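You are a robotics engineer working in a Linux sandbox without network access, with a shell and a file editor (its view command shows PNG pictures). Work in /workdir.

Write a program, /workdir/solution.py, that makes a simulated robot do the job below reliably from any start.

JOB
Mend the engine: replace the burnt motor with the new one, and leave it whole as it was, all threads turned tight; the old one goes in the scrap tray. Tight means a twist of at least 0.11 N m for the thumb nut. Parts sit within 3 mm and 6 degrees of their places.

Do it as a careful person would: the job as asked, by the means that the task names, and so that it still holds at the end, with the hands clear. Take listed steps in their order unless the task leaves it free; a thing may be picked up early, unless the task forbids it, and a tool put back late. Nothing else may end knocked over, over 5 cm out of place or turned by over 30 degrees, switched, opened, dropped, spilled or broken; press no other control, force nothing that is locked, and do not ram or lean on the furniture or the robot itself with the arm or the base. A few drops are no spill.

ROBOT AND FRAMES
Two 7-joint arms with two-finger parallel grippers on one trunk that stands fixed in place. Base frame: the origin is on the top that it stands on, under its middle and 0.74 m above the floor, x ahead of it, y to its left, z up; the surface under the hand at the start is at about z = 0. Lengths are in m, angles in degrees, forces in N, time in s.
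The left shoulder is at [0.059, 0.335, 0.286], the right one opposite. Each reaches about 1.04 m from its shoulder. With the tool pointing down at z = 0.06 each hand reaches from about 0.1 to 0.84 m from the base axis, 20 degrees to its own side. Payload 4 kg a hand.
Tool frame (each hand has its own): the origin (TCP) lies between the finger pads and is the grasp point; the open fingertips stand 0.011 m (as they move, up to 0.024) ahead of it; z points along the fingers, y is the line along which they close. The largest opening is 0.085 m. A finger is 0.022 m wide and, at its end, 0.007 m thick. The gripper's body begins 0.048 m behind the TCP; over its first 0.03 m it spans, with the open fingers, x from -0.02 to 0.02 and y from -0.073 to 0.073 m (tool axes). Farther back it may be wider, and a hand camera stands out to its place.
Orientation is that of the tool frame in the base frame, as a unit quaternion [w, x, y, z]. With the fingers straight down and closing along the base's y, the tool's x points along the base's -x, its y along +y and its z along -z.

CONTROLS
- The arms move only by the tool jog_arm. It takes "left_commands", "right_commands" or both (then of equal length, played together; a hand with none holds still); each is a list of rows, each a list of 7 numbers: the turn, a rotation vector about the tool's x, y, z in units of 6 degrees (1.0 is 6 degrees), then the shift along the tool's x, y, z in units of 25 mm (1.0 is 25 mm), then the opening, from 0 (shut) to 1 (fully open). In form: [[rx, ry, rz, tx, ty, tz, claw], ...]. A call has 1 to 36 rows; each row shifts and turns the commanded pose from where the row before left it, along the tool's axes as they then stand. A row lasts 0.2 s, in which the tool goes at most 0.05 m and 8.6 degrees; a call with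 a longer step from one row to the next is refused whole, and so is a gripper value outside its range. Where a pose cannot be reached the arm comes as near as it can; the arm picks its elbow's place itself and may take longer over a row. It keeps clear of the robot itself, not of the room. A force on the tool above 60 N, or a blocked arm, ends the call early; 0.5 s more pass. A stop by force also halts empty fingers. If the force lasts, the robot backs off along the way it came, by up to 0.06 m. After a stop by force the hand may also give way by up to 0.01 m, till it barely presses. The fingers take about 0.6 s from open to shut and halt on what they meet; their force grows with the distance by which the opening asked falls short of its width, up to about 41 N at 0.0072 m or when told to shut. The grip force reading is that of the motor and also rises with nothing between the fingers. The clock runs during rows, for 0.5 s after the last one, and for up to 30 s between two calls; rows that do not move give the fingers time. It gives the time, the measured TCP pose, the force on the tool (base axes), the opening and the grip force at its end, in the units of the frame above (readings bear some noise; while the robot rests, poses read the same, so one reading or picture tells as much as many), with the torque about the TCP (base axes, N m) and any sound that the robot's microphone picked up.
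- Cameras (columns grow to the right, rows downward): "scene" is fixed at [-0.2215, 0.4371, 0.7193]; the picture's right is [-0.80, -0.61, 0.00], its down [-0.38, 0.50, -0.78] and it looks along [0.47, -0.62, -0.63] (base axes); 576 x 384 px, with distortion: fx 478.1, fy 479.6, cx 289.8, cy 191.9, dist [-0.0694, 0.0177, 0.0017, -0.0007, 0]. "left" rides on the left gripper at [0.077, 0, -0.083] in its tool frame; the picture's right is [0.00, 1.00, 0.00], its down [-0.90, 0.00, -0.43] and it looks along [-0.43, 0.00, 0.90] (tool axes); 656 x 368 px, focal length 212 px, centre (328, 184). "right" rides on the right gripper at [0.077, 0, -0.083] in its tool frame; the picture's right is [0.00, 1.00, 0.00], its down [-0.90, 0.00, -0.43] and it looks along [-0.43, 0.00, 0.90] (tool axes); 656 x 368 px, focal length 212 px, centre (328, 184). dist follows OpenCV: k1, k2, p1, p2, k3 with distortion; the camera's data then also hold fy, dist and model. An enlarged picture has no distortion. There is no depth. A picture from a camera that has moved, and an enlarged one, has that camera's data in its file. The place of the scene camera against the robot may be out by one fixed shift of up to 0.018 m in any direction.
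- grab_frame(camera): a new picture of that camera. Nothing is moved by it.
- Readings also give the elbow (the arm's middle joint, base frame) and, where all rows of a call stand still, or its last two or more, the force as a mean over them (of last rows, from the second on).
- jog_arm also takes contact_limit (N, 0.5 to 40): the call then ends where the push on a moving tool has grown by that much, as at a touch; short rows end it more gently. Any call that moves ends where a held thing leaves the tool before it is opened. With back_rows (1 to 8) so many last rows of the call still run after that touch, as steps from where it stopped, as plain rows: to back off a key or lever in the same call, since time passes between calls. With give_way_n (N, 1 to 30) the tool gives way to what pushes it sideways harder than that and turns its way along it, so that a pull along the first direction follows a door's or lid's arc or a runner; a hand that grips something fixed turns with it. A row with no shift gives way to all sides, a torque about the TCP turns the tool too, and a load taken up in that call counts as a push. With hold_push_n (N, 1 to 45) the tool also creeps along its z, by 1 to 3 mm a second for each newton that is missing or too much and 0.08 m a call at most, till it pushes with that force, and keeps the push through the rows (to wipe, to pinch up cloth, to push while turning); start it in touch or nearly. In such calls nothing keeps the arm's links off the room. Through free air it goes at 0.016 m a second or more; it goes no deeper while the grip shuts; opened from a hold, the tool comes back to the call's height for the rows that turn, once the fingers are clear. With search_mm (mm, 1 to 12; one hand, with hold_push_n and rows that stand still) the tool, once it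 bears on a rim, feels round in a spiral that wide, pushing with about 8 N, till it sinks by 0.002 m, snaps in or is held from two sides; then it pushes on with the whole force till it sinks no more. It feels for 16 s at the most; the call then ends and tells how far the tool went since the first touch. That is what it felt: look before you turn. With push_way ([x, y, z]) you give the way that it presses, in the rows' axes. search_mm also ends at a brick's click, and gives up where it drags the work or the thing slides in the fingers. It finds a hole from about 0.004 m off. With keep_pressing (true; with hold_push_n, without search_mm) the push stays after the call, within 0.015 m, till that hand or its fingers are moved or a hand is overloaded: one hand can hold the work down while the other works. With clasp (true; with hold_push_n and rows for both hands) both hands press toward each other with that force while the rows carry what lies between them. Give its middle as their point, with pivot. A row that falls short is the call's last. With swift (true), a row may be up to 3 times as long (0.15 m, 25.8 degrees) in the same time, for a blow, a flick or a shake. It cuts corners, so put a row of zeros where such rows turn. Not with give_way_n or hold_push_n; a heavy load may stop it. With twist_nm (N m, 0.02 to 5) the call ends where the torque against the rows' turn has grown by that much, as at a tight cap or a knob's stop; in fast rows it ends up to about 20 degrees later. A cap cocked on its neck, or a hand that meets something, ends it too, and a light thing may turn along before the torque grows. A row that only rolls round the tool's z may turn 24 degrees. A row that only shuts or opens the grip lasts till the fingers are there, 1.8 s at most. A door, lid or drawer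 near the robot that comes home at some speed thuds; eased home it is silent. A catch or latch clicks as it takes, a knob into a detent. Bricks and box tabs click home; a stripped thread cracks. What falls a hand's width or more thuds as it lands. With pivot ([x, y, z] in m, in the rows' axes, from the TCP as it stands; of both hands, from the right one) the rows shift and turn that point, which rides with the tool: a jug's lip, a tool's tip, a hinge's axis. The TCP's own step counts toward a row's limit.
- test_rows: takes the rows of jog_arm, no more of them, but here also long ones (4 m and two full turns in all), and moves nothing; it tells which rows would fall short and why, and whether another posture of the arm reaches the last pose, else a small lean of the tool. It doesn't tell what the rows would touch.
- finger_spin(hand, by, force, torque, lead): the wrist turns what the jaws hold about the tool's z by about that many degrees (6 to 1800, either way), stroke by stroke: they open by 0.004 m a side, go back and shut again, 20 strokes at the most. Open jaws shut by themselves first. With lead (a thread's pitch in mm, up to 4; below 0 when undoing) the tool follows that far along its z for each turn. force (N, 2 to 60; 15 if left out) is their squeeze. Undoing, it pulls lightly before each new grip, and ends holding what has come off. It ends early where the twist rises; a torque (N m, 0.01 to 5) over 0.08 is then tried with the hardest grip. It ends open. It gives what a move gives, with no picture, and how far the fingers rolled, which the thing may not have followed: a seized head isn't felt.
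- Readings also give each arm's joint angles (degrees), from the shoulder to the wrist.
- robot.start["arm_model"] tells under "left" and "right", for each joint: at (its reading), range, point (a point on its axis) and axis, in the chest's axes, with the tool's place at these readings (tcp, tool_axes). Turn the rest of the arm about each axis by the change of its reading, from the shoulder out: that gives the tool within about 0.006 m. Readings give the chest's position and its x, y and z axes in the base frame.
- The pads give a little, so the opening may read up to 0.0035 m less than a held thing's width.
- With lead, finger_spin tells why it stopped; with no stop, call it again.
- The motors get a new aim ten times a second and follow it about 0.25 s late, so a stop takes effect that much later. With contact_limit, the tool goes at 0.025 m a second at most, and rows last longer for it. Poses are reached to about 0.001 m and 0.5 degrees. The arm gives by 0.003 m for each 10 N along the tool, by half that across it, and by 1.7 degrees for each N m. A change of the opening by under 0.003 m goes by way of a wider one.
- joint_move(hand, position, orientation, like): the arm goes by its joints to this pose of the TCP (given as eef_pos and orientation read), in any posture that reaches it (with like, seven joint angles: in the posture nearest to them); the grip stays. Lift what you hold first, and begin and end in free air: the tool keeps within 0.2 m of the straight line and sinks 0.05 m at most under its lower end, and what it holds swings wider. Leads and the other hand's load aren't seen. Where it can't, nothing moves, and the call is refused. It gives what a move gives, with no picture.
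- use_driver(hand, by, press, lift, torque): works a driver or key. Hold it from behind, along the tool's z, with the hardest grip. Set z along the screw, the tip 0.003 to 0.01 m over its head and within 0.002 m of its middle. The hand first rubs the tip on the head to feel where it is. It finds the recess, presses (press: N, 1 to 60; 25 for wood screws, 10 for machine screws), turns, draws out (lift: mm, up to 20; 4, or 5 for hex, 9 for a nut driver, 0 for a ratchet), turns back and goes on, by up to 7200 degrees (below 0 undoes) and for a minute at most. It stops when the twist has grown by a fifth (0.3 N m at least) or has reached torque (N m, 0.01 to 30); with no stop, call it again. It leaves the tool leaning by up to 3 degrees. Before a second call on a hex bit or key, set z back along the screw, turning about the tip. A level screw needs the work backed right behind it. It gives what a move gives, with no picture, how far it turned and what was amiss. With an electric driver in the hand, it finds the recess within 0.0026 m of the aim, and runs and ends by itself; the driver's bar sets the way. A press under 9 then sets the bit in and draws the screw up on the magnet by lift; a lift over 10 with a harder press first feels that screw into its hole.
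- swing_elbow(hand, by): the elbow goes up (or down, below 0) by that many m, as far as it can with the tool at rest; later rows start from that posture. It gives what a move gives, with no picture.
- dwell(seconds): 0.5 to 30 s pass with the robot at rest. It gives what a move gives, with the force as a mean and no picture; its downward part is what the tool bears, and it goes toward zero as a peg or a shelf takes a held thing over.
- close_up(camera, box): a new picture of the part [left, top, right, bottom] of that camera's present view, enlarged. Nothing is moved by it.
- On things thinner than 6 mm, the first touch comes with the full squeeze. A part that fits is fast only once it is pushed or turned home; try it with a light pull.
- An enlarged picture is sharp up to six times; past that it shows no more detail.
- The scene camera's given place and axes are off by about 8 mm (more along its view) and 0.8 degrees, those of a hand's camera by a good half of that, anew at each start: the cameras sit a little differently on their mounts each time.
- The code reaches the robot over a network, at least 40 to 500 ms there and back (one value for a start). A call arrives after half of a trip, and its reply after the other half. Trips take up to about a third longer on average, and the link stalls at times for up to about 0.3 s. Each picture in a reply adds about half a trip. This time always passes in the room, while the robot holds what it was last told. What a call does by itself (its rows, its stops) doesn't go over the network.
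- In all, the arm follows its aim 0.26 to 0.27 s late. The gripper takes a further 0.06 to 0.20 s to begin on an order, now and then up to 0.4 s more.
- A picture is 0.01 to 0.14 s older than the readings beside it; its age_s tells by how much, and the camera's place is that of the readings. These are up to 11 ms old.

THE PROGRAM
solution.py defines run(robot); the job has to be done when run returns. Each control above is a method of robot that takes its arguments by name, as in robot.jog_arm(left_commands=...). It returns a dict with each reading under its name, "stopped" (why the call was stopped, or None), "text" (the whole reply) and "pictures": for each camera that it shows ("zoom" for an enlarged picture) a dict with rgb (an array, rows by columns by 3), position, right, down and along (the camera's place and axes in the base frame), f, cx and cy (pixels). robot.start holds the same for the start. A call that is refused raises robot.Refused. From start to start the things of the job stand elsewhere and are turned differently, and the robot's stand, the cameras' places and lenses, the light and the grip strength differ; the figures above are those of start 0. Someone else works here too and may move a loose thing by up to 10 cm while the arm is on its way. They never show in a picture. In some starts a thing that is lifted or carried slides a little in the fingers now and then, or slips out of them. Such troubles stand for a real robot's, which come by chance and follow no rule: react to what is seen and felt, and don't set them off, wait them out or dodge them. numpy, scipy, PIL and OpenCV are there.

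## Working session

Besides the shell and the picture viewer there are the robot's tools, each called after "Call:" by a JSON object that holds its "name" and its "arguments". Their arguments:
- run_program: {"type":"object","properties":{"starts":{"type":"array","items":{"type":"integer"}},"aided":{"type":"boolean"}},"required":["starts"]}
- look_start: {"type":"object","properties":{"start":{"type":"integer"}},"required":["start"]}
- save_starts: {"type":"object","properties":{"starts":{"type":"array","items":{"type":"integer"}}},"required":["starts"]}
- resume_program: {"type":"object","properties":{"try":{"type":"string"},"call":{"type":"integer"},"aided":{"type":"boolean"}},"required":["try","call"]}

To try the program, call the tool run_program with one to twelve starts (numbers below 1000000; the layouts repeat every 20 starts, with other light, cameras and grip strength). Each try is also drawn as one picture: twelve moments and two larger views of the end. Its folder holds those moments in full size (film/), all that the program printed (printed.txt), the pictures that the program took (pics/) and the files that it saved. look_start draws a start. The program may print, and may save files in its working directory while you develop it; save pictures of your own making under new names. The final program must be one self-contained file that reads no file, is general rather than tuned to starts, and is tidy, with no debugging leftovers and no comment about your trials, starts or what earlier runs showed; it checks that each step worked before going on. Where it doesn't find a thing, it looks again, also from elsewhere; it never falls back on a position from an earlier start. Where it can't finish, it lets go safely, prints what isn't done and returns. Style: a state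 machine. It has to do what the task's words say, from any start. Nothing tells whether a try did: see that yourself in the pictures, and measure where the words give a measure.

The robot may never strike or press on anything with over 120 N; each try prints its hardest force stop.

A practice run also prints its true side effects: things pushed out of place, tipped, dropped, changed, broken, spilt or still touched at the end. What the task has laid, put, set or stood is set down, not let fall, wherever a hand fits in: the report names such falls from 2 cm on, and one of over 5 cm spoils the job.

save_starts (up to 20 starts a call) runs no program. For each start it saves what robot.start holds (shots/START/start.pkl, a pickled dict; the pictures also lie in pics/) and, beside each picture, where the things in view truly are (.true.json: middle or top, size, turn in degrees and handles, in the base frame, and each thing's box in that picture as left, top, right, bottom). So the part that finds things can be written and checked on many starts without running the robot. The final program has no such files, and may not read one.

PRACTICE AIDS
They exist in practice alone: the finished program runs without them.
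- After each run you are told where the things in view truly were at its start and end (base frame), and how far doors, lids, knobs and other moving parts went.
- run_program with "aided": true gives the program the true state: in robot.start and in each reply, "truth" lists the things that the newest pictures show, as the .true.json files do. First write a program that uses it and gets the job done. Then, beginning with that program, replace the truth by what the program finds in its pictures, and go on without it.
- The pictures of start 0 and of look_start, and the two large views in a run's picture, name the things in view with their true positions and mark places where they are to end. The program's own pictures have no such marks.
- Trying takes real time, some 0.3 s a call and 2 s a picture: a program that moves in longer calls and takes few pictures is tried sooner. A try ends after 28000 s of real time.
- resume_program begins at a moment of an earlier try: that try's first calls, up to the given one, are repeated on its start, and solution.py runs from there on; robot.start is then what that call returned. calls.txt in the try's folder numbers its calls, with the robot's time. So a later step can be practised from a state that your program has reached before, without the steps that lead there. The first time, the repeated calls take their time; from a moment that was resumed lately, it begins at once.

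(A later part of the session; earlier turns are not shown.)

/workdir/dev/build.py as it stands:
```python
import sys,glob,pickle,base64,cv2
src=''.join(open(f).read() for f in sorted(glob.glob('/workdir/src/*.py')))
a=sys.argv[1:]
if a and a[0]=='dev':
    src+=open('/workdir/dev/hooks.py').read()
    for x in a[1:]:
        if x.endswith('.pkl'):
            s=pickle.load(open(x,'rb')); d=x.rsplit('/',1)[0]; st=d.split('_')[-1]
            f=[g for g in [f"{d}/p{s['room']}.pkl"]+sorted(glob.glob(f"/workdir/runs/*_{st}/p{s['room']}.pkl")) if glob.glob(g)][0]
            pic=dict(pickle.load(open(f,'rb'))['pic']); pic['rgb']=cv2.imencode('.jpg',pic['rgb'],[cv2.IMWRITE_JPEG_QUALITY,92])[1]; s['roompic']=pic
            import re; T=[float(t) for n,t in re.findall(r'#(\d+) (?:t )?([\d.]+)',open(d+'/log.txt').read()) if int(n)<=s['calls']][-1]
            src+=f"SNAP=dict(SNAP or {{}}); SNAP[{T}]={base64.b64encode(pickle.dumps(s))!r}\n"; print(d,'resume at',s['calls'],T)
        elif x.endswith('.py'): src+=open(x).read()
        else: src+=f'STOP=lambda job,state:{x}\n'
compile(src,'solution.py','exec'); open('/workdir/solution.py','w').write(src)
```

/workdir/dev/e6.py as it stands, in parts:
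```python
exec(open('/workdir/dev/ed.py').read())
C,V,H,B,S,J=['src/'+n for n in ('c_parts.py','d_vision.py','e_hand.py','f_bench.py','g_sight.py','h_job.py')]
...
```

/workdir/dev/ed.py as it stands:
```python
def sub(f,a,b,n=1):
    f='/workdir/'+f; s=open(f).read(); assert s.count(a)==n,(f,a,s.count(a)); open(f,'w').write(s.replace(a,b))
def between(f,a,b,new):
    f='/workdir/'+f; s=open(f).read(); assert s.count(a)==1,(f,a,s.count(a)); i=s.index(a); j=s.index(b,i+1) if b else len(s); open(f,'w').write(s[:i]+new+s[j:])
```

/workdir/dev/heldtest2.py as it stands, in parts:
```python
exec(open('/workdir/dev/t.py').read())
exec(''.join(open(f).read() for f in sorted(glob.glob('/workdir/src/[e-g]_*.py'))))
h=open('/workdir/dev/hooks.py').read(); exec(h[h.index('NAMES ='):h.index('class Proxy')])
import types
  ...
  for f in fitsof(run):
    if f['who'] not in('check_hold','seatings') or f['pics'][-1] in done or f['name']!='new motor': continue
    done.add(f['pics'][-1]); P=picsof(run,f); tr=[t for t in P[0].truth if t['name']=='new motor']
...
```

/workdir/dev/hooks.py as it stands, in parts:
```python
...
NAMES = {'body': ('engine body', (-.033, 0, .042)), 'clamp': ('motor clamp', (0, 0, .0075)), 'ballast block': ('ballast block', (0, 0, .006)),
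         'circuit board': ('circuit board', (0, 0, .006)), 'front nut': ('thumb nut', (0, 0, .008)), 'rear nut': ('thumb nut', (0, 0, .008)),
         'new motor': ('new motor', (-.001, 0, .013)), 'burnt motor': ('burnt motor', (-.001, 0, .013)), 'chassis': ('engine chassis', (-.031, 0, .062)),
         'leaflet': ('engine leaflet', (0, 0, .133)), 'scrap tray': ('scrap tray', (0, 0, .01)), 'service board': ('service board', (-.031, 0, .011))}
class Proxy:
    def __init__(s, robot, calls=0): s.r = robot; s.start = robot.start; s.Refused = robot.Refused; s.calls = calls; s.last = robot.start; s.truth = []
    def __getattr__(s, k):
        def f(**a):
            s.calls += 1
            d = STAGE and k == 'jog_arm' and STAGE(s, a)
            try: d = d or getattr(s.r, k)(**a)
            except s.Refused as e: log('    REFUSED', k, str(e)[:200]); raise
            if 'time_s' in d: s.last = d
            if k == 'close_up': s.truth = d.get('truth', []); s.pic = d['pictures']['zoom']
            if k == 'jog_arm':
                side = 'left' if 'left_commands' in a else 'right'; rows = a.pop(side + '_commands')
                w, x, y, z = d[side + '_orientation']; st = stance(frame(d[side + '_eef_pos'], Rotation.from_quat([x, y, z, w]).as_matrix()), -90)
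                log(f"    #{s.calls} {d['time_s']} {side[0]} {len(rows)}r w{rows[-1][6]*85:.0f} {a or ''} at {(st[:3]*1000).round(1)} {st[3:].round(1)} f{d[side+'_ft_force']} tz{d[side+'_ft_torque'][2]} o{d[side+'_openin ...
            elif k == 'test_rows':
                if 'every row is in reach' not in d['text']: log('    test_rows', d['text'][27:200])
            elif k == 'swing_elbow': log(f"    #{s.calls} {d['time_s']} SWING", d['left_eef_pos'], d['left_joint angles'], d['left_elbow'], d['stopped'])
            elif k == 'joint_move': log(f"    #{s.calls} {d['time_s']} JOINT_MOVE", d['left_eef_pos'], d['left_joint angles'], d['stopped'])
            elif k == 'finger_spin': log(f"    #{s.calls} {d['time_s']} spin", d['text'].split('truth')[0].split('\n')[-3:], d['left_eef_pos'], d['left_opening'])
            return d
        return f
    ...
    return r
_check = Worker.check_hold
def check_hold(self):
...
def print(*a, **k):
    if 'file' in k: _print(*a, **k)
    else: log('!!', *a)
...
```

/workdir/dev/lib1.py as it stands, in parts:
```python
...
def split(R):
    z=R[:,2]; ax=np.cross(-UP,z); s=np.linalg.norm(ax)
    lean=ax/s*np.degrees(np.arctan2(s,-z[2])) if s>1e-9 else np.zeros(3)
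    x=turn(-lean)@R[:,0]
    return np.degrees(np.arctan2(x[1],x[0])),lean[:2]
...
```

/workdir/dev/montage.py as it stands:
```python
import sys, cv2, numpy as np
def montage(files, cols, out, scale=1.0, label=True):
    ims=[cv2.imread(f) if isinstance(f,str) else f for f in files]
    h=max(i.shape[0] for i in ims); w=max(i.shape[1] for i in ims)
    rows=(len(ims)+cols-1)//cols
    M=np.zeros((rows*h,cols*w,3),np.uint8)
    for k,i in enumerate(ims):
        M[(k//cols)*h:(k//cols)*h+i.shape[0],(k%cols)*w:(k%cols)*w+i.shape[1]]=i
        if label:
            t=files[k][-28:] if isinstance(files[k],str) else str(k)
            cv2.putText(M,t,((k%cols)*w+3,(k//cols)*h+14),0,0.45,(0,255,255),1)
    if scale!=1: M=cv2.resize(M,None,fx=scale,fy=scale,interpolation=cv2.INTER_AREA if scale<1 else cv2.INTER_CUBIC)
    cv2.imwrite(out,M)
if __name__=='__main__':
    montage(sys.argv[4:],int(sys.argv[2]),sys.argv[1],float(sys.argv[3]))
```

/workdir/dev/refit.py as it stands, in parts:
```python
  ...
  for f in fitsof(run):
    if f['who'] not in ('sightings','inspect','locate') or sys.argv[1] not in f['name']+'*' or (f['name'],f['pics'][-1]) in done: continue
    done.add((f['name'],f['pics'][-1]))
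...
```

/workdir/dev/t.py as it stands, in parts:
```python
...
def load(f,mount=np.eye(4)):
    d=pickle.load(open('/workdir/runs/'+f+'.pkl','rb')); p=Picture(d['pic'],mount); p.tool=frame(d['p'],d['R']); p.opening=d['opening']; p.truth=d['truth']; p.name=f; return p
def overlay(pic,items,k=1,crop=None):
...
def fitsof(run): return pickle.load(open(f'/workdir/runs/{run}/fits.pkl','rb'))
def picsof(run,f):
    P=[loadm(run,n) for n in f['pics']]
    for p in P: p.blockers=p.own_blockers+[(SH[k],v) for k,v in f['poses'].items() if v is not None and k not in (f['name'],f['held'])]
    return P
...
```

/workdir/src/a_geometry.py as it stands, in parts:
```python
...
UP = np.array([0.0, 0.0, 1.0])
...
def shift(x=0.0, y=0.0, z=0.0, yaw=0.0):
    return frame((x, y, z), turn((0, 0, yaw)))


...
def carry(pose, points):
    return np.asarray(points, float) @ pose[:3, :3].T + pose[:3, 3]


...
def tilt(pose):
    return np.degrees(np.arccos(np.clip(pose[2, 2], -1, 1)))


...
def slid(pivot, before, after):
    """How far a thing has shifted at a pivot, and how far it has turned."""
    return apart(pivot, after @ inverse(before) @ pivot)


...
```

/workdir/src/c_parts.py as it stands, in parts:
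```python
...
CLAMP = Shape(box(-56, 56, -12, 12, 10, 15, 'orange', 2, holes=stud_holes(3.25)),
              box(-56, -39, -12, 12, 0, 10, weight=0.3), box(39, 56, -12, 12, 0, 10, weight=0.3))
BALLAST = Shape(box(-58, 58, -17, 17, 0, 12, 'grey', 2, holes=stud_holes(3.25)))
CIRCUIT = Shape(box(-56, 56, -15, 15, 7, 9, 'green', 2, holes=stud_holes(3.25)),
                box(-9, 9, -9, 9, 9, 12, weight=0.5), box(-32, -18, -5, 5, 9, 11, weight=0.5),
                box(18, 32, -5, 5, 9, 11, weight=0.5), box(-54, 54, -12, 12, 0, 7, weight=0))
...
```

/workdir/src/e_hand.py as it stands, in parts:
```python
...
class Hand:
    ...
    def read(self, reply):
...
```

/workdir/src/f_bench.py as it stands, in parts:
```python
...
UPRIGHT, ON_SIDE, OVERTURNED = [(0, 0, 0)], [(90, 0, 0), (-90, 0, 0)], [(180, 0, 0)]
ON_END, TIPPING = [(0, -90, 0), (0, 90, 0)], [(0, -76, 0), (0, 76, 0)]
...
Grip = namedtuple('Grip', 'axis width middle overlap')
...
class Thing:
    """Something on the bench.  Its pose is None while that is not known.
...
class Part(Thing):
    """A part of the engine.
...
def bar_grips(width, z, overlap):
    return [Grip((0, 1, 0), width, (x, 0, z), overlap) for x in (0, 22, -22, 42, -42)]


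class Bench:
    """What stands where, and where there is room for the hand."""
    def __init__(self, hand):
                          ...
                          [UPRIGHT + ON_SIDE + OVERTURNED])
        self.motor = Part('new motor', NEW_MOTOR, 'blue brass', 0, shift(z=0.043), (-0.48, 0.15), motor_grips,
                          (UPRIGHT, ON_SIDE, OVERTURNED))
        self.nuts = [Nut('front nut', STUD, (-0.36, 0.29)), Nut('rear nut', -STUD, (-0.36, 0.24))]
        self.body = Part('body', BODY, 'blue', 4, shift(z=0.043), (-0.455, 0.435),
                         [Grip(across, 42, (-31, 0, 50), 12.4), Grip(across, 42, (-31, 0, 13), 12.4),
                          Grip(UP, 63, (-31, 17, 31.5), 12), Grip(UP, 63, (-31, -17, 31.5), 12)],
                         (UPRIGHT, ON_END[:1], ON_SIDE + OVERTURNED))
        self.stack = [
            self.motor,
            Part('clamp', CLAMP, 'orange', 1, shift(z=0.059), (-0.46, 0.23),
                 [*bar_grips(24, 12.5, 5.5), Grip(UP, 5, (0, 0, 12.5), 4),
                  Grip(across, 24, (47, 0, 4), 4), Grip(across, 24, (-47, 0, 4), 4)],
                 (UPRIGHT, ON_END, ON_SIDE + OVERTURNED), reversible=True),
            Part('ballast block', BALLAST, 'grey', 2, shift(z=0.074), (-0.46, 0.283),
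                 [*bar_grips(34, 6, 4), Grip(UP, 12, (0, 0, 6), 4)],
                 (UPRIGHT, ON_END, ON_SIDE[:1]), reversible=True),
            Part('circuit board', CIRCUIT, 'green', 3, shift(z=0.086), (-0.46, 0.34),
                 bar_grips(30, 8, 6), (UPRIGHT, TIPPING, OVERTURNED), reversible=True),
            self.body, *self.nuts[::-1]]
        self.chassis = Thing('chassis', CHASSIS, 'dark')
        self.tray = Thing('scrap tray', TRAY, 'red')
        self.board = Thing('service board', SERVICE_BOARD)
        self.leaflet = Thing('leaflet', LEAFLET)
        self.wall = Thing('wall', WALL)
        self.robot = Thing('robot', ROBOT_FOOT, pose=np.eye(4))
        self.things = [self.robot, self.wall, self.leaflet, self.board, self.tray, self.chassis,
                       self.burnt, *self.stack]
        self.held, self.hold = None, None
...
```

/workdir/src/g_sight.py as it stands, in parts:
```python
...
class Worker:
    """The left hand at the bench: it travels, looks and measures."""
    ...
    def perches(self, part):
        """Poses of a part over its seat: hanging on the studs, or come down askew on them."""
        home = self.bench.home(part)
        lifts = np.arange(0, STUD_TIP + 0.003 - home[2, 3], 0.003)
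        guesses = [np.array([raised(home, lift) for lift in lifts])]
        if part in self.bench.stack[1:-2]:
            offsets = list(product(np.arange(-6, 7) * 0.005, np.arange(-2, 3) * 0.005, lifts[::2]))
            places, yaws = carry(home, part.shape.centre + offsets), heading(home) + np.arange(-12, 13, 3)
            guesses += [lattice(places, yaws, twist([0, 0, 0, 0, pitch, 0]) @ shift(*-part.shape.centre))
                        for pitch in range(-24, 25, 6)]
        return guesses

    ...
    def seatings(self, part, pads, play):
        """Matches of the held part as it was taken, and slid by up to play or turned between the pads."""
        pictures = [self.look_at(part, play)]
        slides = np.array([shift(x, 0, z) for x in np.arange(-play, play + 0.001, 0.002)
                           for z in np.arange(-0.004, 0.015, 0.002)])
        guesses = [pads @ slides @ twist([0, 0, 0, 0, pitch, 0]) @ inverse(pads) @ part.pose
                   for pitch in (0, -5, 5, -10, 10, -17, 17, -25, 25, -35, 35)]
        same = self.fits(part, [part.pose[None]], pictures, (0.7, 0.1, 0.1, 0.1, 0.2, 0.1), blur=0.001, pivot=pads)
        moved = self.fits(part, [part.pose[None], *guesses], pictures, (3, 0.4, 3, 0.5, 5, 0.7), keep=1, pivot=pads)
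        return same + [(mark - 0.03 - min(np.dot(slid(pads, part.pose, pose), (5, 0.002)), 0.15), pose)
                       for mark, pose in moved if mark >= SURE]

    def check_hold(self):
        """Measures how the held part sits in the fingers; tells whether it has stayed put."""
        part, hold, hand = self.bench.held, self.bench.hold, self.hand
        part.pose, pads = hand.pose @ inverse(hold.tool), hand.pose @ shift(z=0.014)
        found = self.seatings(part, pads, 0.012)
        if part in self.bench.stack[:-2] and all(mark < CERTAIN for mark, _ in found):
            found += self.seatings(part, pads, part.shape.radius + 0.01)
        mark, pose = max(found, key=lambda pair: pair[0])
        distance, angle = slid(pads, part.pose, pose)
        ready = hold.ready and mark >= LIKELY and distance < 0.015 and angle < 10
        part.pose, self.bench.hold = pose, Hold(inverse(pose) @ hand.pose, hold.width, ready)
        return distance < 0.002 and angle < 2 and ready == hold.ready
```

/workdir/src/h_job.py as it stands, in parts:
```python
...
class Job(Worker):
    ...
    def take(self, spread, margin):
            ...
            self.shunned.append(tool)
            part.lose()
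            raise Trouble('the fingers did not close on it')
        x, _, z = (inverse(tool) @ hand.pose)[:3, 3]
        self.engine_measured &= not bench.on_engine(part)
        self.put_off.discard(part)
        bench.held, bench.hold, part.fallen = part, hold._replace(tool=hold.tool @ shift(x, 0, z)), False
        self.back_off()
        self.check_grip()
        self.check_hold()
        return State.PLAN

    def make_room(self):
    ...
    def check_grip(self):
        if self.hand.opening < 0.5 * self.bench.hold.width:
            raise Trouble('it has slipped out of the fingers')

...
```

```bash
cd /workdir && cat > dev/heldtest3.py <<'E'
exec(open('/workdir/dev/t.py').read())
exec(''.join(open(f).read() for f in sorted(glob.glob('/workdir/src/[e-g]_*.py'))))
h=open('/workdir/dev/hooks.py').read(); exec(h[h.index('NAMES ='):h.index('class Proxy')])
for run in sum((sorted(glob.glob('/workdir/runs/'+a)) for a in sys.argv[1:]),[]):
  run=run.split('/')[-1]; done=set()
  for f in fitsof(run):
    if f['who'] not in('check_hold','seatings') or f['pics'][-1] in done: continue
    done.add(f['pics'][-1]); P=picsof(run,f); name,c=NAMES[f['name']]; tr=[t for t in P[0].truth if t['name']==name]
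    if not tr: continue
    tr=min(tr,key=lambda t:np.linalg.norm(carry(f['prior'],c)-t['centre']))
    W=Worker.__new__(Worker); W.bench=b=Bench(None); W.look_at=lambda *a:P[0]
    for t in b.things: t.pose=f['poses'][t.name]
    b.held=th=next(t for t in b.things if t.name==f['name']); pads=P[0].tool@shift(z=.014); th.pose=f['prior']
    r=W.seatings(th,pads,0.012); same=r[0]; mv=max(r[1:],key=lambda p:p[0],default=same)
    if mv[0]>same[0]:
        e=lambda p:np.linalg.norm(carry(p,c)-tr['centre'])*1000; d,a=slid(pads,f['prior'],mv[1])
        print('%.2f'%(mv[0]-same[0]),th.name[:5],'slid %.1f/%.0f'%(d*1000,a),'err %.1f>%.1f'%(e(same[1]),e(mv[1])),'tilt err %.0f>%.0f'%(abs(tilt(same[1])-tr['tilt']),abs(tilt(mv[1])-tr['tilt'])),run[4:],f['pics'][0],flush=True)
E
(OMP_NUM_THREADS=1 python3 dev/heldtest3.py '021*' > /tmp/a.txt 2>&1 & OMP_NUM_THREADS=1 python3 dev/heldtest3.py '019*' '015*' > /tmp/b.txt 2>&1; wait); cat /tmp/a.txt /tmp/b.txt | sort -k2,2 -k1,1n | awk '{printf "%s;  ", $0; if (NR%2==0) print ""}' | sed 's/start//g; s/  */ /g' | cut -c1-170
```

```text
0.00 balla slid 0.7/0 err 0.3>0.6 tilt err 0>0 46 184; 0.00 balla slid 0.8/0 err 0.6>0.6 tilt err 0>0 31 347; 
0.00 balla slid 0.9/0 err 0.3>0.7 tilt err 0>1 45 493; 0.00 balla slid 0.9/0 err 0.7>1.1 tilt err 0>0 29 176; 
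0.01 balla slid 0.4/0 err 0.6>0.8 tilt err 1>1 43 198; 0.01 balla slid 0.6/1 err 0.7>0.9 tilt err 0>1 54 350; 
0.01 balla slid 0.7/1 err 0.8>1.0 tilt err 0>0 58 310; 0.01 balla slid 0.8/1 err 0.6>0.9 tilt err 0>1 20 195; 
0.01 balla slid 0.9/0 err 0.4>0.6 tilt err 0>0 13 501; 0.04 balla slid 1.0/0 err 1.0>1.1 tilt err 0>0 31 221; 
0.06 balla slid 1.0/0 err 0.3>0.8 tilt err 1>1 58 175; 0.11 balla slid 2.2/2 err 5.6>3.8 tilt err 164>162 18 550; 
0.31 balla slid 4.2/0 err 4.0>0.5 tilt err 1>0 18 188; 0.31 balla slid 5.2/0 err 4.7>0.7 tilt err 0>0 42 230; 
0.00 body slid 1.2/0 err 1.2>1.5 tilt err 1>0 46 149; 0.01 body slid 0.4/1 err 0.3>0.4 tilt err 0>1 18 141; 
0.01 body slid 0.6/0 err 0.5>0.5 tilt err 0>0 38 183; 0.02 body slid 0.7/0 err 0.8>0.8 tilt err 0>0 20 159; 
0.02 body slid 1.2/1 err 0.7>0.8 tilt err 0>0 35 394; 0.02 body slid 1.8/0 err 1.1>0.8 tilt err 0>1 31 398; 
0.03 body slid 0.5/1 err 0.4>0.6 tilt err 1>0 20 367; 0.03 body slid 1.1/1 err 0.4>0.8 tilt err 0>0 29 347; 
0.03 body slid 1.3/1 err 1.3>1.1 tilt err 0>0 43 460; 0.04 body slid 0.6/1 err 0.4>0.3 tilt err 0>0 42 402; 
0.05 body slid 0.9/1 err 0.4>0.8 tilt err 0>1 57 441; 0.06 body slid 0.7/1 err 0.6>0.6 tilt err 1>0 54 402; 
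0.06 body slid 1.8/1 err 0.9>1.7 tilt err 1>0 10 199; 0.09 body slid 1.7/1 err 0.8>1.0 tilt err 0>0 47 628; 
0.10 body slid 1.9/0 err 0.7>0.8 tilt err 0>0 7 447; 0.11 body slid 1.5/1 err 0.9>0.5 tilt err 1>0 56 351; 
0.14 body slid 0.9/1 err 1.0>1.1 tilt err 1>1 42 192; 0.15 body slid 1.4/0 err 1.0>0.4 tilt err 0>0 28 140; 
0.16 body slid 0.8/1 err 0.9>1.2 tilt err 0>0 45 544; 0.17 body slid 0.8/1 err 0.4>0.5 tilt err 1>1 28 372; 
0.22 body slid 0.7/4 err 2.1>2.4 tilt err 6>2 7 443; 0.22 body slid 0.8/1 err 0.7>1.1 tilt err 0>1 58 360; 
0.24 body slid 0.9/1 err 0.5>0.9 tilt err 0>0 46 417; 0.30 body slid 0.9/0 err 0.6>0.9 tilt err 0>0 47 171; 
0.38 body slid 1.1/1 err 0.3>1.3 tilt err 0>0 43 156; 0.47 body slid 1.7/8 err 2.6>1.1 tilt err 8>0 24 390; 
0.49 body slid 15.7/2 err 15.4>0.9 tilt err 0>1 12 411; 0.56 body slid 1.5/1 err 1.3>0.7 tilt err 0>1 58 142; 
0.01 burnt slid 1.9/2 err 2.6>1.2 tilt err 0>1 13 284; 0.04 burnt slid 1.3/0 err 0.7>0.6 tilt err 2>1 13 280; 
0.20 burnt slid 8.9/18 err 11.2>3.0 tilt err 1>17 2 286; 0.00 circu slid 0.7/0 err 0.4>0.6 tilt err 1>1 57 195; 
0.00 circu slid 0.8/0 err 0.7>0.8 tilt err 0>1 29 320; 0.00 circu slid 0.8/1 err 0.6>1.1 tilt err 2>1 13 164; 
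0.01 circu slid 1.2/0 err 0.8>0.2 tilt err 0>0 47 596; 0.02 circu slid 0.8/0 err 0.8>1.0 tilt err 1>1 43 175; 
0.02 circu slid 0.8/0 err 1.1>1.0 tilt err 0>0 28 158; 0.02 circu slid 0.9/0 err 0.8>1.1 tilt err 0>0 58 159; 
0.03 circu slid 0.8/0 err 0.6>0.4 tilt err 0>0 13 526; 0.03 circu slid 0.9/1 err 0.6>0.9 tilt err 0>0 20 178; 
0.03 circu slid 1.0/0 err 0.7>0.9 tilt err 0>0 58 334; 0.05 circu slid 1.0/0 err 1.1>1.3 tilt err 1>1 31 203; 
0.06 circu slid 0.7/1 err 0.5>0.3 tilt err 0>0 38 441; 0.06 circu slid 1.1/1 err 0.7>1.0 tilt err 1>1 47 188; 
0.14 circu slid 1.1/0 err 0.3>1.0 tilt err 0>0 38 424; 0.26 circu slid 1.3/0 err 0.9>0.8 tilt err 0>0 45 178; 
0.00 clamp slid 1.0/0 err 0.6>0.9 tilt err 1>1 43 372; 0.01 clamp slid 1.4/0 err 0.4>1.3 tilt err 0>0 20 284; 
0.02 clamp slid 0.9/0 err 0.9>1.3 tilt err 0>0 13 475; 0.02 clamp slid 1.0/0 err 0.5>0.3 tilt err 0>0 56 274; 
0.03 clamp slid 1.1/0 err 0.7>0.4 tilt err 0>0 35 293; 0.03 clamp slid 2.3/0 err 2.2>0.4 tilt err 1>0 54 318; 
0.06 clamp slid 1.2/1 err 0.7>1.3 tilt err 1>0 28 286; 0.07 clamp slid 2.3/0 err 2.5>0.8 tilt err 1>1 54 220; 
0.12 clamp slid 1.8/1 err 0.9>1.0 tilt err 0>1 31 319; 0.16 clamp slid 2.1/0 err 1.9>0.4 tilt err 1>0 24 306; 
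0.20 clamp slid 5.0/0 err 4.8>0.5 tilt err 0>0 7 206; 0.01 front slid 1.1/2 err 0.4>1.6 tilt err 0>2 24 76; 
0.01 front slid 2.6/0 err 0.7>2.3 tilt err 0>0 57 97; 0.03 front slid 2.1/2 err 0.8>1.2 tilt err 0>2 31 114; 
0.03 front slid 3.0/1 err 0.9>2.4 tilt err 0>1 20 75; 0.05 front slid 1.1/0 err 0.8>1.2 tilt err 0>1 33 78; 
0.05 front slid 1.9/1 err 1.2>2.0 tilt err 0>0 57 537; 0.08 front slid 3.0/1 err 2.6>0.9 tilt err 1>0 20 79; 
0.09 front slid 4.0/2 err 0.6>2.6 tilt err 0>2 54 75; 0.12 front slid 1.8/2 err 0.4>1.8 tilt err 0>2 3 61; 
0.15 front slid 1.7/2 err 0.5>0.7 tilt err 0>2 46 74; 0.18 front slid 6.3/5 err 2.3>9.2 tilt err 2>3 54 80; 
0.20 front slid 1.0/2 err 0.9>1.0 tilt err 0>2 54 488; 0.00 new m slid 1.0/5 err 2.9>1.9 tilt err 1>4 28 243; 
0.00 new m slid 1.6/1 err 0.7>1.6 tilt err 1>1 42 300; 0.00 new m slid 1.9/1 err 0.7>2.4 tilt err 0>1 35 268; 
0.01 new m slid 0.2/7 err 1.3>0.7 tilt err 0>7 35 247; 0.01 new m slid 0.4/1 err 0.4>0.6 tilt err 0>1 22 262; 
0.01 new m slid 0.7/0 err 1.0>1.4 tilt err 0>0 0 277; 0.01 new m slid 1.4/7 err 2.6>1.2 tilt err 2>5 21 48; 
0.01 new m slid 1.5/6 err 2.2>1.6 tilt err 1>5 24 240; 0.01 new m slid 1.8/3 err 2.9>1.6 tilt err 3>0 35 251; 
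0.01 new m slid 2.0/1 err 0.4>2.3 tilt err 0>0 18 303; 0.01 new m slid 2.2/0 err 4.4>2.6 tilt err 0>0 18 307; 
0.02 new m slid 0.5/1 err 1.5>1.1 tilt err 5>4 33 277; 0.02 new m slid 0.7/2 err 1.7>1.3 tilt err 4>3 47 333; 
0.02 new m slid 0.8/1 err 2.0>1.4 tilt err 0>1 10 538; 0.02 new m slid 1.0/8 err 1.6>1.2 tilt err 5>3 31 47; 
0.02 new m slid 1.3/1 err 2.7>1.8 tilt err 6>7 41 49; 0.02 new m slid 1.6/0 err 3.2>1.6 tilt err 3>3 10 498; 
0.02 new m slid 1.7/0 err 0.9>2.3 tilt err 1>1 12 265; 0.02 new m slid 1.7/2 err 1.0>1.1 tilt err 1>1 33 248; 
0.02 new m slid 1.9/2 err 1.8>3.5 tilt err 5>3 20 257; 0.03 new m slid 0.8/0 err 0.7>0.7 tilt err 0>0 43 284; 
0.03 new m slid 1.1/0 err 1.2>1.2 tilt err 1>1 10 516; 0.03 new m slid 1.3/1 err 0.7>1.7 tilt err 1>0 16 315; 
0.03 new m slid 1.8/5 err 1.0>1.5 tilt err 0>5 41 45; 0.03 new m slid 1.9/1 err 0.5>2.0 tilt err 1>0 38 309; 
0.03 new m slid 3.6/4 err 2.4>1.6 tilt err 4>0 46 257; 0.04 new m slid 0.7/10 err 0.8>1.6 tilt err 0>10 11 275; 
0.04 new m slid 1.3/0 err 1.2>1.1 tilt err 1>1 31 293; 0.04 new m slid 1.7/1 err 3.1>1.4 tilt err 0>0 10 520; 
0.04 new m slid 1.9/8 err 1.3>1.8 tilt err 4>4 28 239; 0.04 new m slid 2.5/2 err 2.3>1.1 tilt err 2>0 57 304; 
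0.04 new m slid 2.7/3 err 1.0>1.4 tilt err 0>3 21 44; 0.05 new m slid 0.5/1 err 2.7>2.4 tilt err 2>1 13 392; 
0.05 new m slid 1.3/5 err 3.4>2.0 tilt err 1>6 31 51; 0.05 new m slid 1.7/1 err 0.4>1.3 tilt err 0>1 56 250; 
0.05 new m slid 1.8/2 err 0.5>1.0 tilt err 1>1 13 429; 0.05 new m slid 3.3/22 err 2.4>1.5 tilt err 21>1 47 278; 
0.06 new m slid 1.2/1 err 2.4>1.3 tilt err 3>2 45 384; 0.06 new m slid 1.3/1 err 2.1>1.4 tilt err 1>0 46 276; 
0.06 new m slid 1.6/0 err 2.9>1.3 tilt err 1>0 58 257; 0.06 new m slid 1.7/0 err 1.0>1.8 tilt err 2>1 13 389; 
0.06 new m slid 2.3/0 err 3.2>1.6 tilt err 1>1 38 293; 0.07 new m slid 0.5/3 err 1.4>0.7 tilt err 4>1 22 288; 
0.07 new m slid 0.9/3 err 1.2>0.2 tilt err 2>1 22 312; 0.07 new m slid 1.0/1 err 1.8>1.1 tilt err 1>0 11 377; 
0.07 new m slid 1.2/1 err 2.0>1.8 tilt err 1>0 57 298; 0.08 new m slid 0.9/3 err 1.4>1.1 tilt err 4>1 47 510; 
0.08 new m slid 1.1/2 err 2.7>2.0 tilt err 1>0 47 424; 0.08 new m slid 2.5/3 err 0.8>2.4 tilt err 4>1 52 259; 
0.09 new m slid 1.2/1 err 2.1>1.2 tilt err 2>1 45 352; 0.10 new m slid 0.9/4 err 0.6>0.9 tilt err 3>1 47 392; 
0.10 new m slid 1.9/3 err 2.4>0.8 tilt err 1>0 47 364; 0.11 new m slid 1.3/4 err 1.4>0.8 tilt err 4>0 47 484; 
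0.12 new m slid 1.1/3 err 1.5>1.3 tilt err 3>1 45 381; 0.12 new m slid 1.5/3 err 2.4>1.2 tilt err 2>1 45 411; 
0.13 new m slid 0.6/4 err 1.4>1.6 tilt err 1>1 7 345; 0.13 new m slid 1.1/4 err 1.9>2.2 tilt err 3>0 7 317; 
0.13 new m slid 1.4/3 err 1.9>0.6 tilt err 4>1 47 330; 0.13 new m slid 2.1/1 err 0.6>1.8 tilt err 0>0 46 273; 
0.15 new m slid 0.7/1 err 2.0>2.0 tilt err 1>0 12 268; 0.15 new m slid 1.3/3 err 2.6>1.7 tilt err 3>1 47 455; 
0.16 new m slid 0.8/1 err 1.1>1.0 tilt err 0>0 29 238; 0.16 new m slid 1.4/0 err 0.6>1.5 tilt err 0>0 42 44; 
0.16 new m slid 2.6/16 err 1.6>2.1 tilt err 19>3 10 494; 0.17 new m slid 0.9/4 err 1.5>1.0 tilt err 3>1 47 421; 
0.17 new m slid 1.1/3 err 1.2>1.8 tilt err 3>0 45 349; 0.17 new m slid 1.2/1 err 0.4>0.5 tilt err 0>1 38 289; 
0.22 new m slid 0.5/5 err 1.8>1.5 tilt err 4>0 46 253; 0.26 new m slid 1.1/8 err 1.6>1.0 tilt err 2>0 45 298; 
0.26 new m slid 1.5/1 err 1.9>0.9 tilt err 0>0 31 68; 0.38 new m slid 6.4/21 err 5.9>0.5 tilt err 0>21 47 274; 
0.40 new m slid 5.9/5 err 5.3>0.9 tilt err 4>0 13 444; 0.08 rear slid 1.2/2 err 1.0>0.7 tilt err 0>2 16 113; 
0.10 rear slid 1.8/2 err 0.7>1.3 tilt err 0>2 9 108; 0.11 rear slid 2.2/1 err 0.4>2.8 tilt err 0>1 20 135; 
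0.13 rear slid 0.9/2 err 1.2>1.2 tilt err 0>2 31 164; 0.21 rear slid 1.0/2 err 1.0>1.2 tilt err 1>1 29 120; 
```

```bash
cd /workdir && python3 - <<'E'
exec(open('dev/ed.py').read())
sub('src/g_sight.py',"(5, 0.002)), 0.15)","(5, 0.008)), 0.15)")
between('src/f_bench.py',"        self.stack = [\n","        self.chassis = Thing(",'''        self.layers = [
            Part('clamp', CLAMP, 'orange', 1, shift(z=0.059), (-0.46, 0.23),
                 [*bar_grips(24, 12.5, 5.5), Grip(UP, 5, (0, 0, 12.5), 4),
                  Grip(across, 24, (47, 0, 4), 4), Grip(across, 24, (-47, 0, 4), 4)],
                 (UPRIGHT, ON_END, ON_SIDE + OVERTURNED), reversible=True),
            Part('ballast block', BALLAST, 'grey', 2, shift(z=0.074), (-0.46, 0.283),
                 [*bar_grips(34, 6, 4), Grip(UP, 12, (0, 0, 6), 4)],
                 (UPRIGHT, ON_END, ON_SIDE[:1]), reversible=True),
            Part('circuit board', CIRCUIT, 'green', 3, shift(z=0.086), (-0.46, 0.34),
                 bar_grips(30, 8, 6), (UPRIGHT, TIPPING, OVERTURNED), reversible=True),
            self.body]
        self.stack = [self.motor, *self.layers, *self.nuts[::-1]]
''')
sub('src/g_sight.py',"if part in self.bench.stack[1:-2]:","if part in self.bench.layers:")
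sub('src/g_sight.py',"if part in self.bench.stack[:-2] and all(","if part in (self.bench.motor, *self.bench.layers) and all(")
sub('src/h_job.py',"""        self.check_grip()
        self.check_hold()
""","""        self.check_grip()
        if part in bench.layers:
            self.check_hold()
""")
E
sed -i "s/f\['who'\] not in ('sightings','inspect','locate')/f['who'] not in ('sightings','inspect','locate')/" dev/refit.py
(OMP_NUM_THREADS=1 python3 dev/refit.py motor '021*' '015_start1*' > /tmp/a.txt 2>&1 & OMP_NUM_THREADS=1 python3 dev/refit.py motor '019*' '015_start[02-9]' > /tmp/b.txt 2>&1; wait); cat /tmp/a.txt /tmp/b.txt | tr '\n' ' ' | sed 's/  */ /g' | fold -w 220
```

```text
021_start41 2 021_start42 2 021_start43 2 021_start45 4 021_start46 2 021_start47 3 new m[41, 46] old 0.14/287.4 new 0.11/287.6 0.11/274.7 tt0 021_start52 2 021_start54 2 021_start56 4 new m[22] old 0.24/72.4 new 0.24/80
.0 0.19/74.5 tt0 new m[26, 30] old 0.20/89.0 new 0.21/89.1 0.21/91.5 tt0 021_start57 5 new m[22] old 0.26/180.9 new 0.20/71.8 tt90 021_start58 2 021_start59 3 new m[34, 38] old 0.10/200.7 new 0.13/207.9 0.12/208.9 tt0 01
5_start10 12 burnt[322] old 0.36/28.7 new 0.45/1.1 0.34/33.1 tt0 burnt[326, 330] old 0.36/25.3 new 0.45/1.5 0.31/28.5 tt0 015_start11 6 015_start12 2 015_start13 8 015_start16 11 new m[226] old 0.16/191.0 new tt0 new m[2
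30, 235] old 0.12/184.3 new 0.12/184.3 0.12/181.5 tt0 new m[239] old 0.17/137.2 new 0.18/182.2 0.15/69.4 tt0 new m[243, 247] old 0.15/140.7 new 0.16/142.3 0.14/143.3 tt0 new m[251, 255] old 0.16/134.8 new 0.18/138.5 0.15
/140.1 tt0 new m[259, 263] old 0.11/179.2 new 0.10/181.1 0.10/173.2 tt0 new m[267] old 0.18/260.6 new tt0 new m[271, 275] old 0.14/250.9 new 0.18/240.6 0.15/252.6 tt0 new m[279, 283] old 0.20/435.3 new 0.16/432.3 0.16/43
2.8 tt0 015_start18 6 019_start20 2 019_start21 2 019_start22 2 019_start24 2 019_start28 2 019_start29 2 019_start30 4 019_start31 2 019_start33 2 019_start35 2 019_start37 122 new m[23] old 0.27/183.3 new 0.17/119.2 tt
90 new m[35, 39] old 0.13/170.4 new 0.19/160.9 0.13/162.5 tt90 new m[81, 85] old 0.16/152.9 new 0.10/173.7 0.10/167.7 tt90 new m[89, 93] old 0.13/183.3 new 0.16/171.5 0.14/172.2 tt90 new m[97, 101] old 0.18/170.6 new 0.1
9/170.5 0.17/170.5 tt90 new m[105] old 0.31/229.2 new 0.32/39.6 0.16/52.1 tt90 new m[117, 121] old 0.15/216.6 new 0.13/218.3 0.08/209.1 tt90 new m[134, 138] old 0.08/36.1 new 0.11/24.7 0.10/31.1 tt90 new m[206, 211] old 
0.22/127.2 new 0.05/154.9 0.02/154.6 tt90 new m[215, 219] old 0.14/184.4 new 0.16/172.7 0.14/182.1 tt90 new m[223] old 0.26/232.2 new 0.23/47.5 0.20/40.4 tt90 new m[255, 259] old 0.14/172.2 new 0.09/170.9 0.08/164.6 tt90
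 new m[297, 301] old 0.34/129.5 new 0.08/148.6 0.06/153.6 tt90 new m[305, 310] old 0.18/169.7 new 0.17/167.7 0.15/172.9 tt90 new m[314, 318] old 0.19/170.9 new 0.20/171.2 0.16/174.9 tt90 new m[322] old 0.26/232.1 new 0.1
7/42.5 0.16/27.7 tt90 new m[350, 354] old 0.07/53.5 new 0.07/62.7 0.07/50.0 tt90 new m[461, 465] old 0.14/163.6 new 0.15/170.8 0.14/171.0 tt90 new m[469, 473] old 0.14/183.5 new 0.17/172.9 0.12/173.6 tt90 new m[477, 481]
 old 0.17/193.7 new 0.21/187.3 0.21/186.6 tt90 new m[485] old 0.38/29.8 new 0.18/28.1 0.16/43.0 tt90 new m[489, 493] old 0.10/34.1 new 0.12/27.7 0.10/34.5 tt90 new m[514, 518] old 0.06/25.0 new 0.06/20.5 0.06/37.8 tt90 n
ew m[522, 526] old 0.11/147.8 new 0.14/147.7 0.09/152.1 tt90 new m[581, 585] old 0.14/176.3 new 0.10/178.7 0.09/177.4 tt90 new m[589] old 0.24/333.8 new 0.21/32.3 tt90 new m[601, 606] old 0.07/27.1 new 0.13/28.0 0.10/26.
3 tt90 new m[610, 614] old 0.12/21.3 new 0.35/0.5 0.33/0.3 tt90 new m[622, 626] old 0.17/119.3 new 0.16/119.3 0.16/111.7 tt90 new m[748] old 0.33/184.8 new 0.34/2.7 0.26/3.1 tt90 new m[752, 756] old 0.14/184.4 new 0.18/2
00.1 0.16/205.8 tt90 new m[768] old 0.23/187.3 new 0.25/2.8 0.23/4.4 tt90 new m[772, 776] old 0.11/169.1 new 0.14/181.5 0.09/178.1 tt90 new m[780] old 0.28/231.3 new 0.27/40.0 0.20/47.1 tt90 new m[800, 804] old 0.21/211.
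8 new 0.16/217.1 0.09/209.4 tt90 new m[834] old 0.39/183.3 new 0.37/2.8 0.27/3.2 tt90 new m[838, 842] old 0.14/194.6 new 0.18/203.4 0.18/195.8 tt90 019_start38 2 015_start0 2 015_start2 16 015_start3 0 015_start5 0 015_s
tart7 2 015_start9 2 
```

```bash
cd /workdir && (OMP_NUM_THREADS=1 python3 dev/fake.py 0 17 > /tmp/f1.txt 2>&1 & OMP_NUM_THREADS=1 python3 dev/fake.py 1 "(12,'body',-0.3,0.2,20,(90,0,0))" > /tmp/f2.txt 2>&1; wait); cat /tmp/f1.txt /tmp/f2.txt | cut -c1-250; python3 dev/build.py dev; cp -r src dev/src_v22
```

```text
0 robot 731 cpu 20 pics 78 hits set() [] True FIN:new MEA:new PIC:new LAY:new PIC:new FIT:new MEA:new
17 robot 759 cpu 28 pics 82 hits set() [] True FIN:new PIC:new MAK:new MEA:new PIC:new LAY:new PIC:new FIT:new MEA:new
1 robot 762 cpu 21 pics 81 hits set() [] True FIN:new PIC:new LAY:new PIC:new LAY:new MEA:new PIC:new FIT:new MEA:new
   dropped gap -0.0386
LAY_ASIDE, body: the hand did not get there (left the tool)
(12,'body',-0.3,0.2,20,(90,0,0)) robot 779 cpu 21 pics 88 hits {('load', 'body')} [] True PIC:bod DROP LAY:bod REC:bod FIN:bod PIC:bod LAY:bod PIC:bod LAY:bod PIC:bod FIT:bod MEA:bod
```

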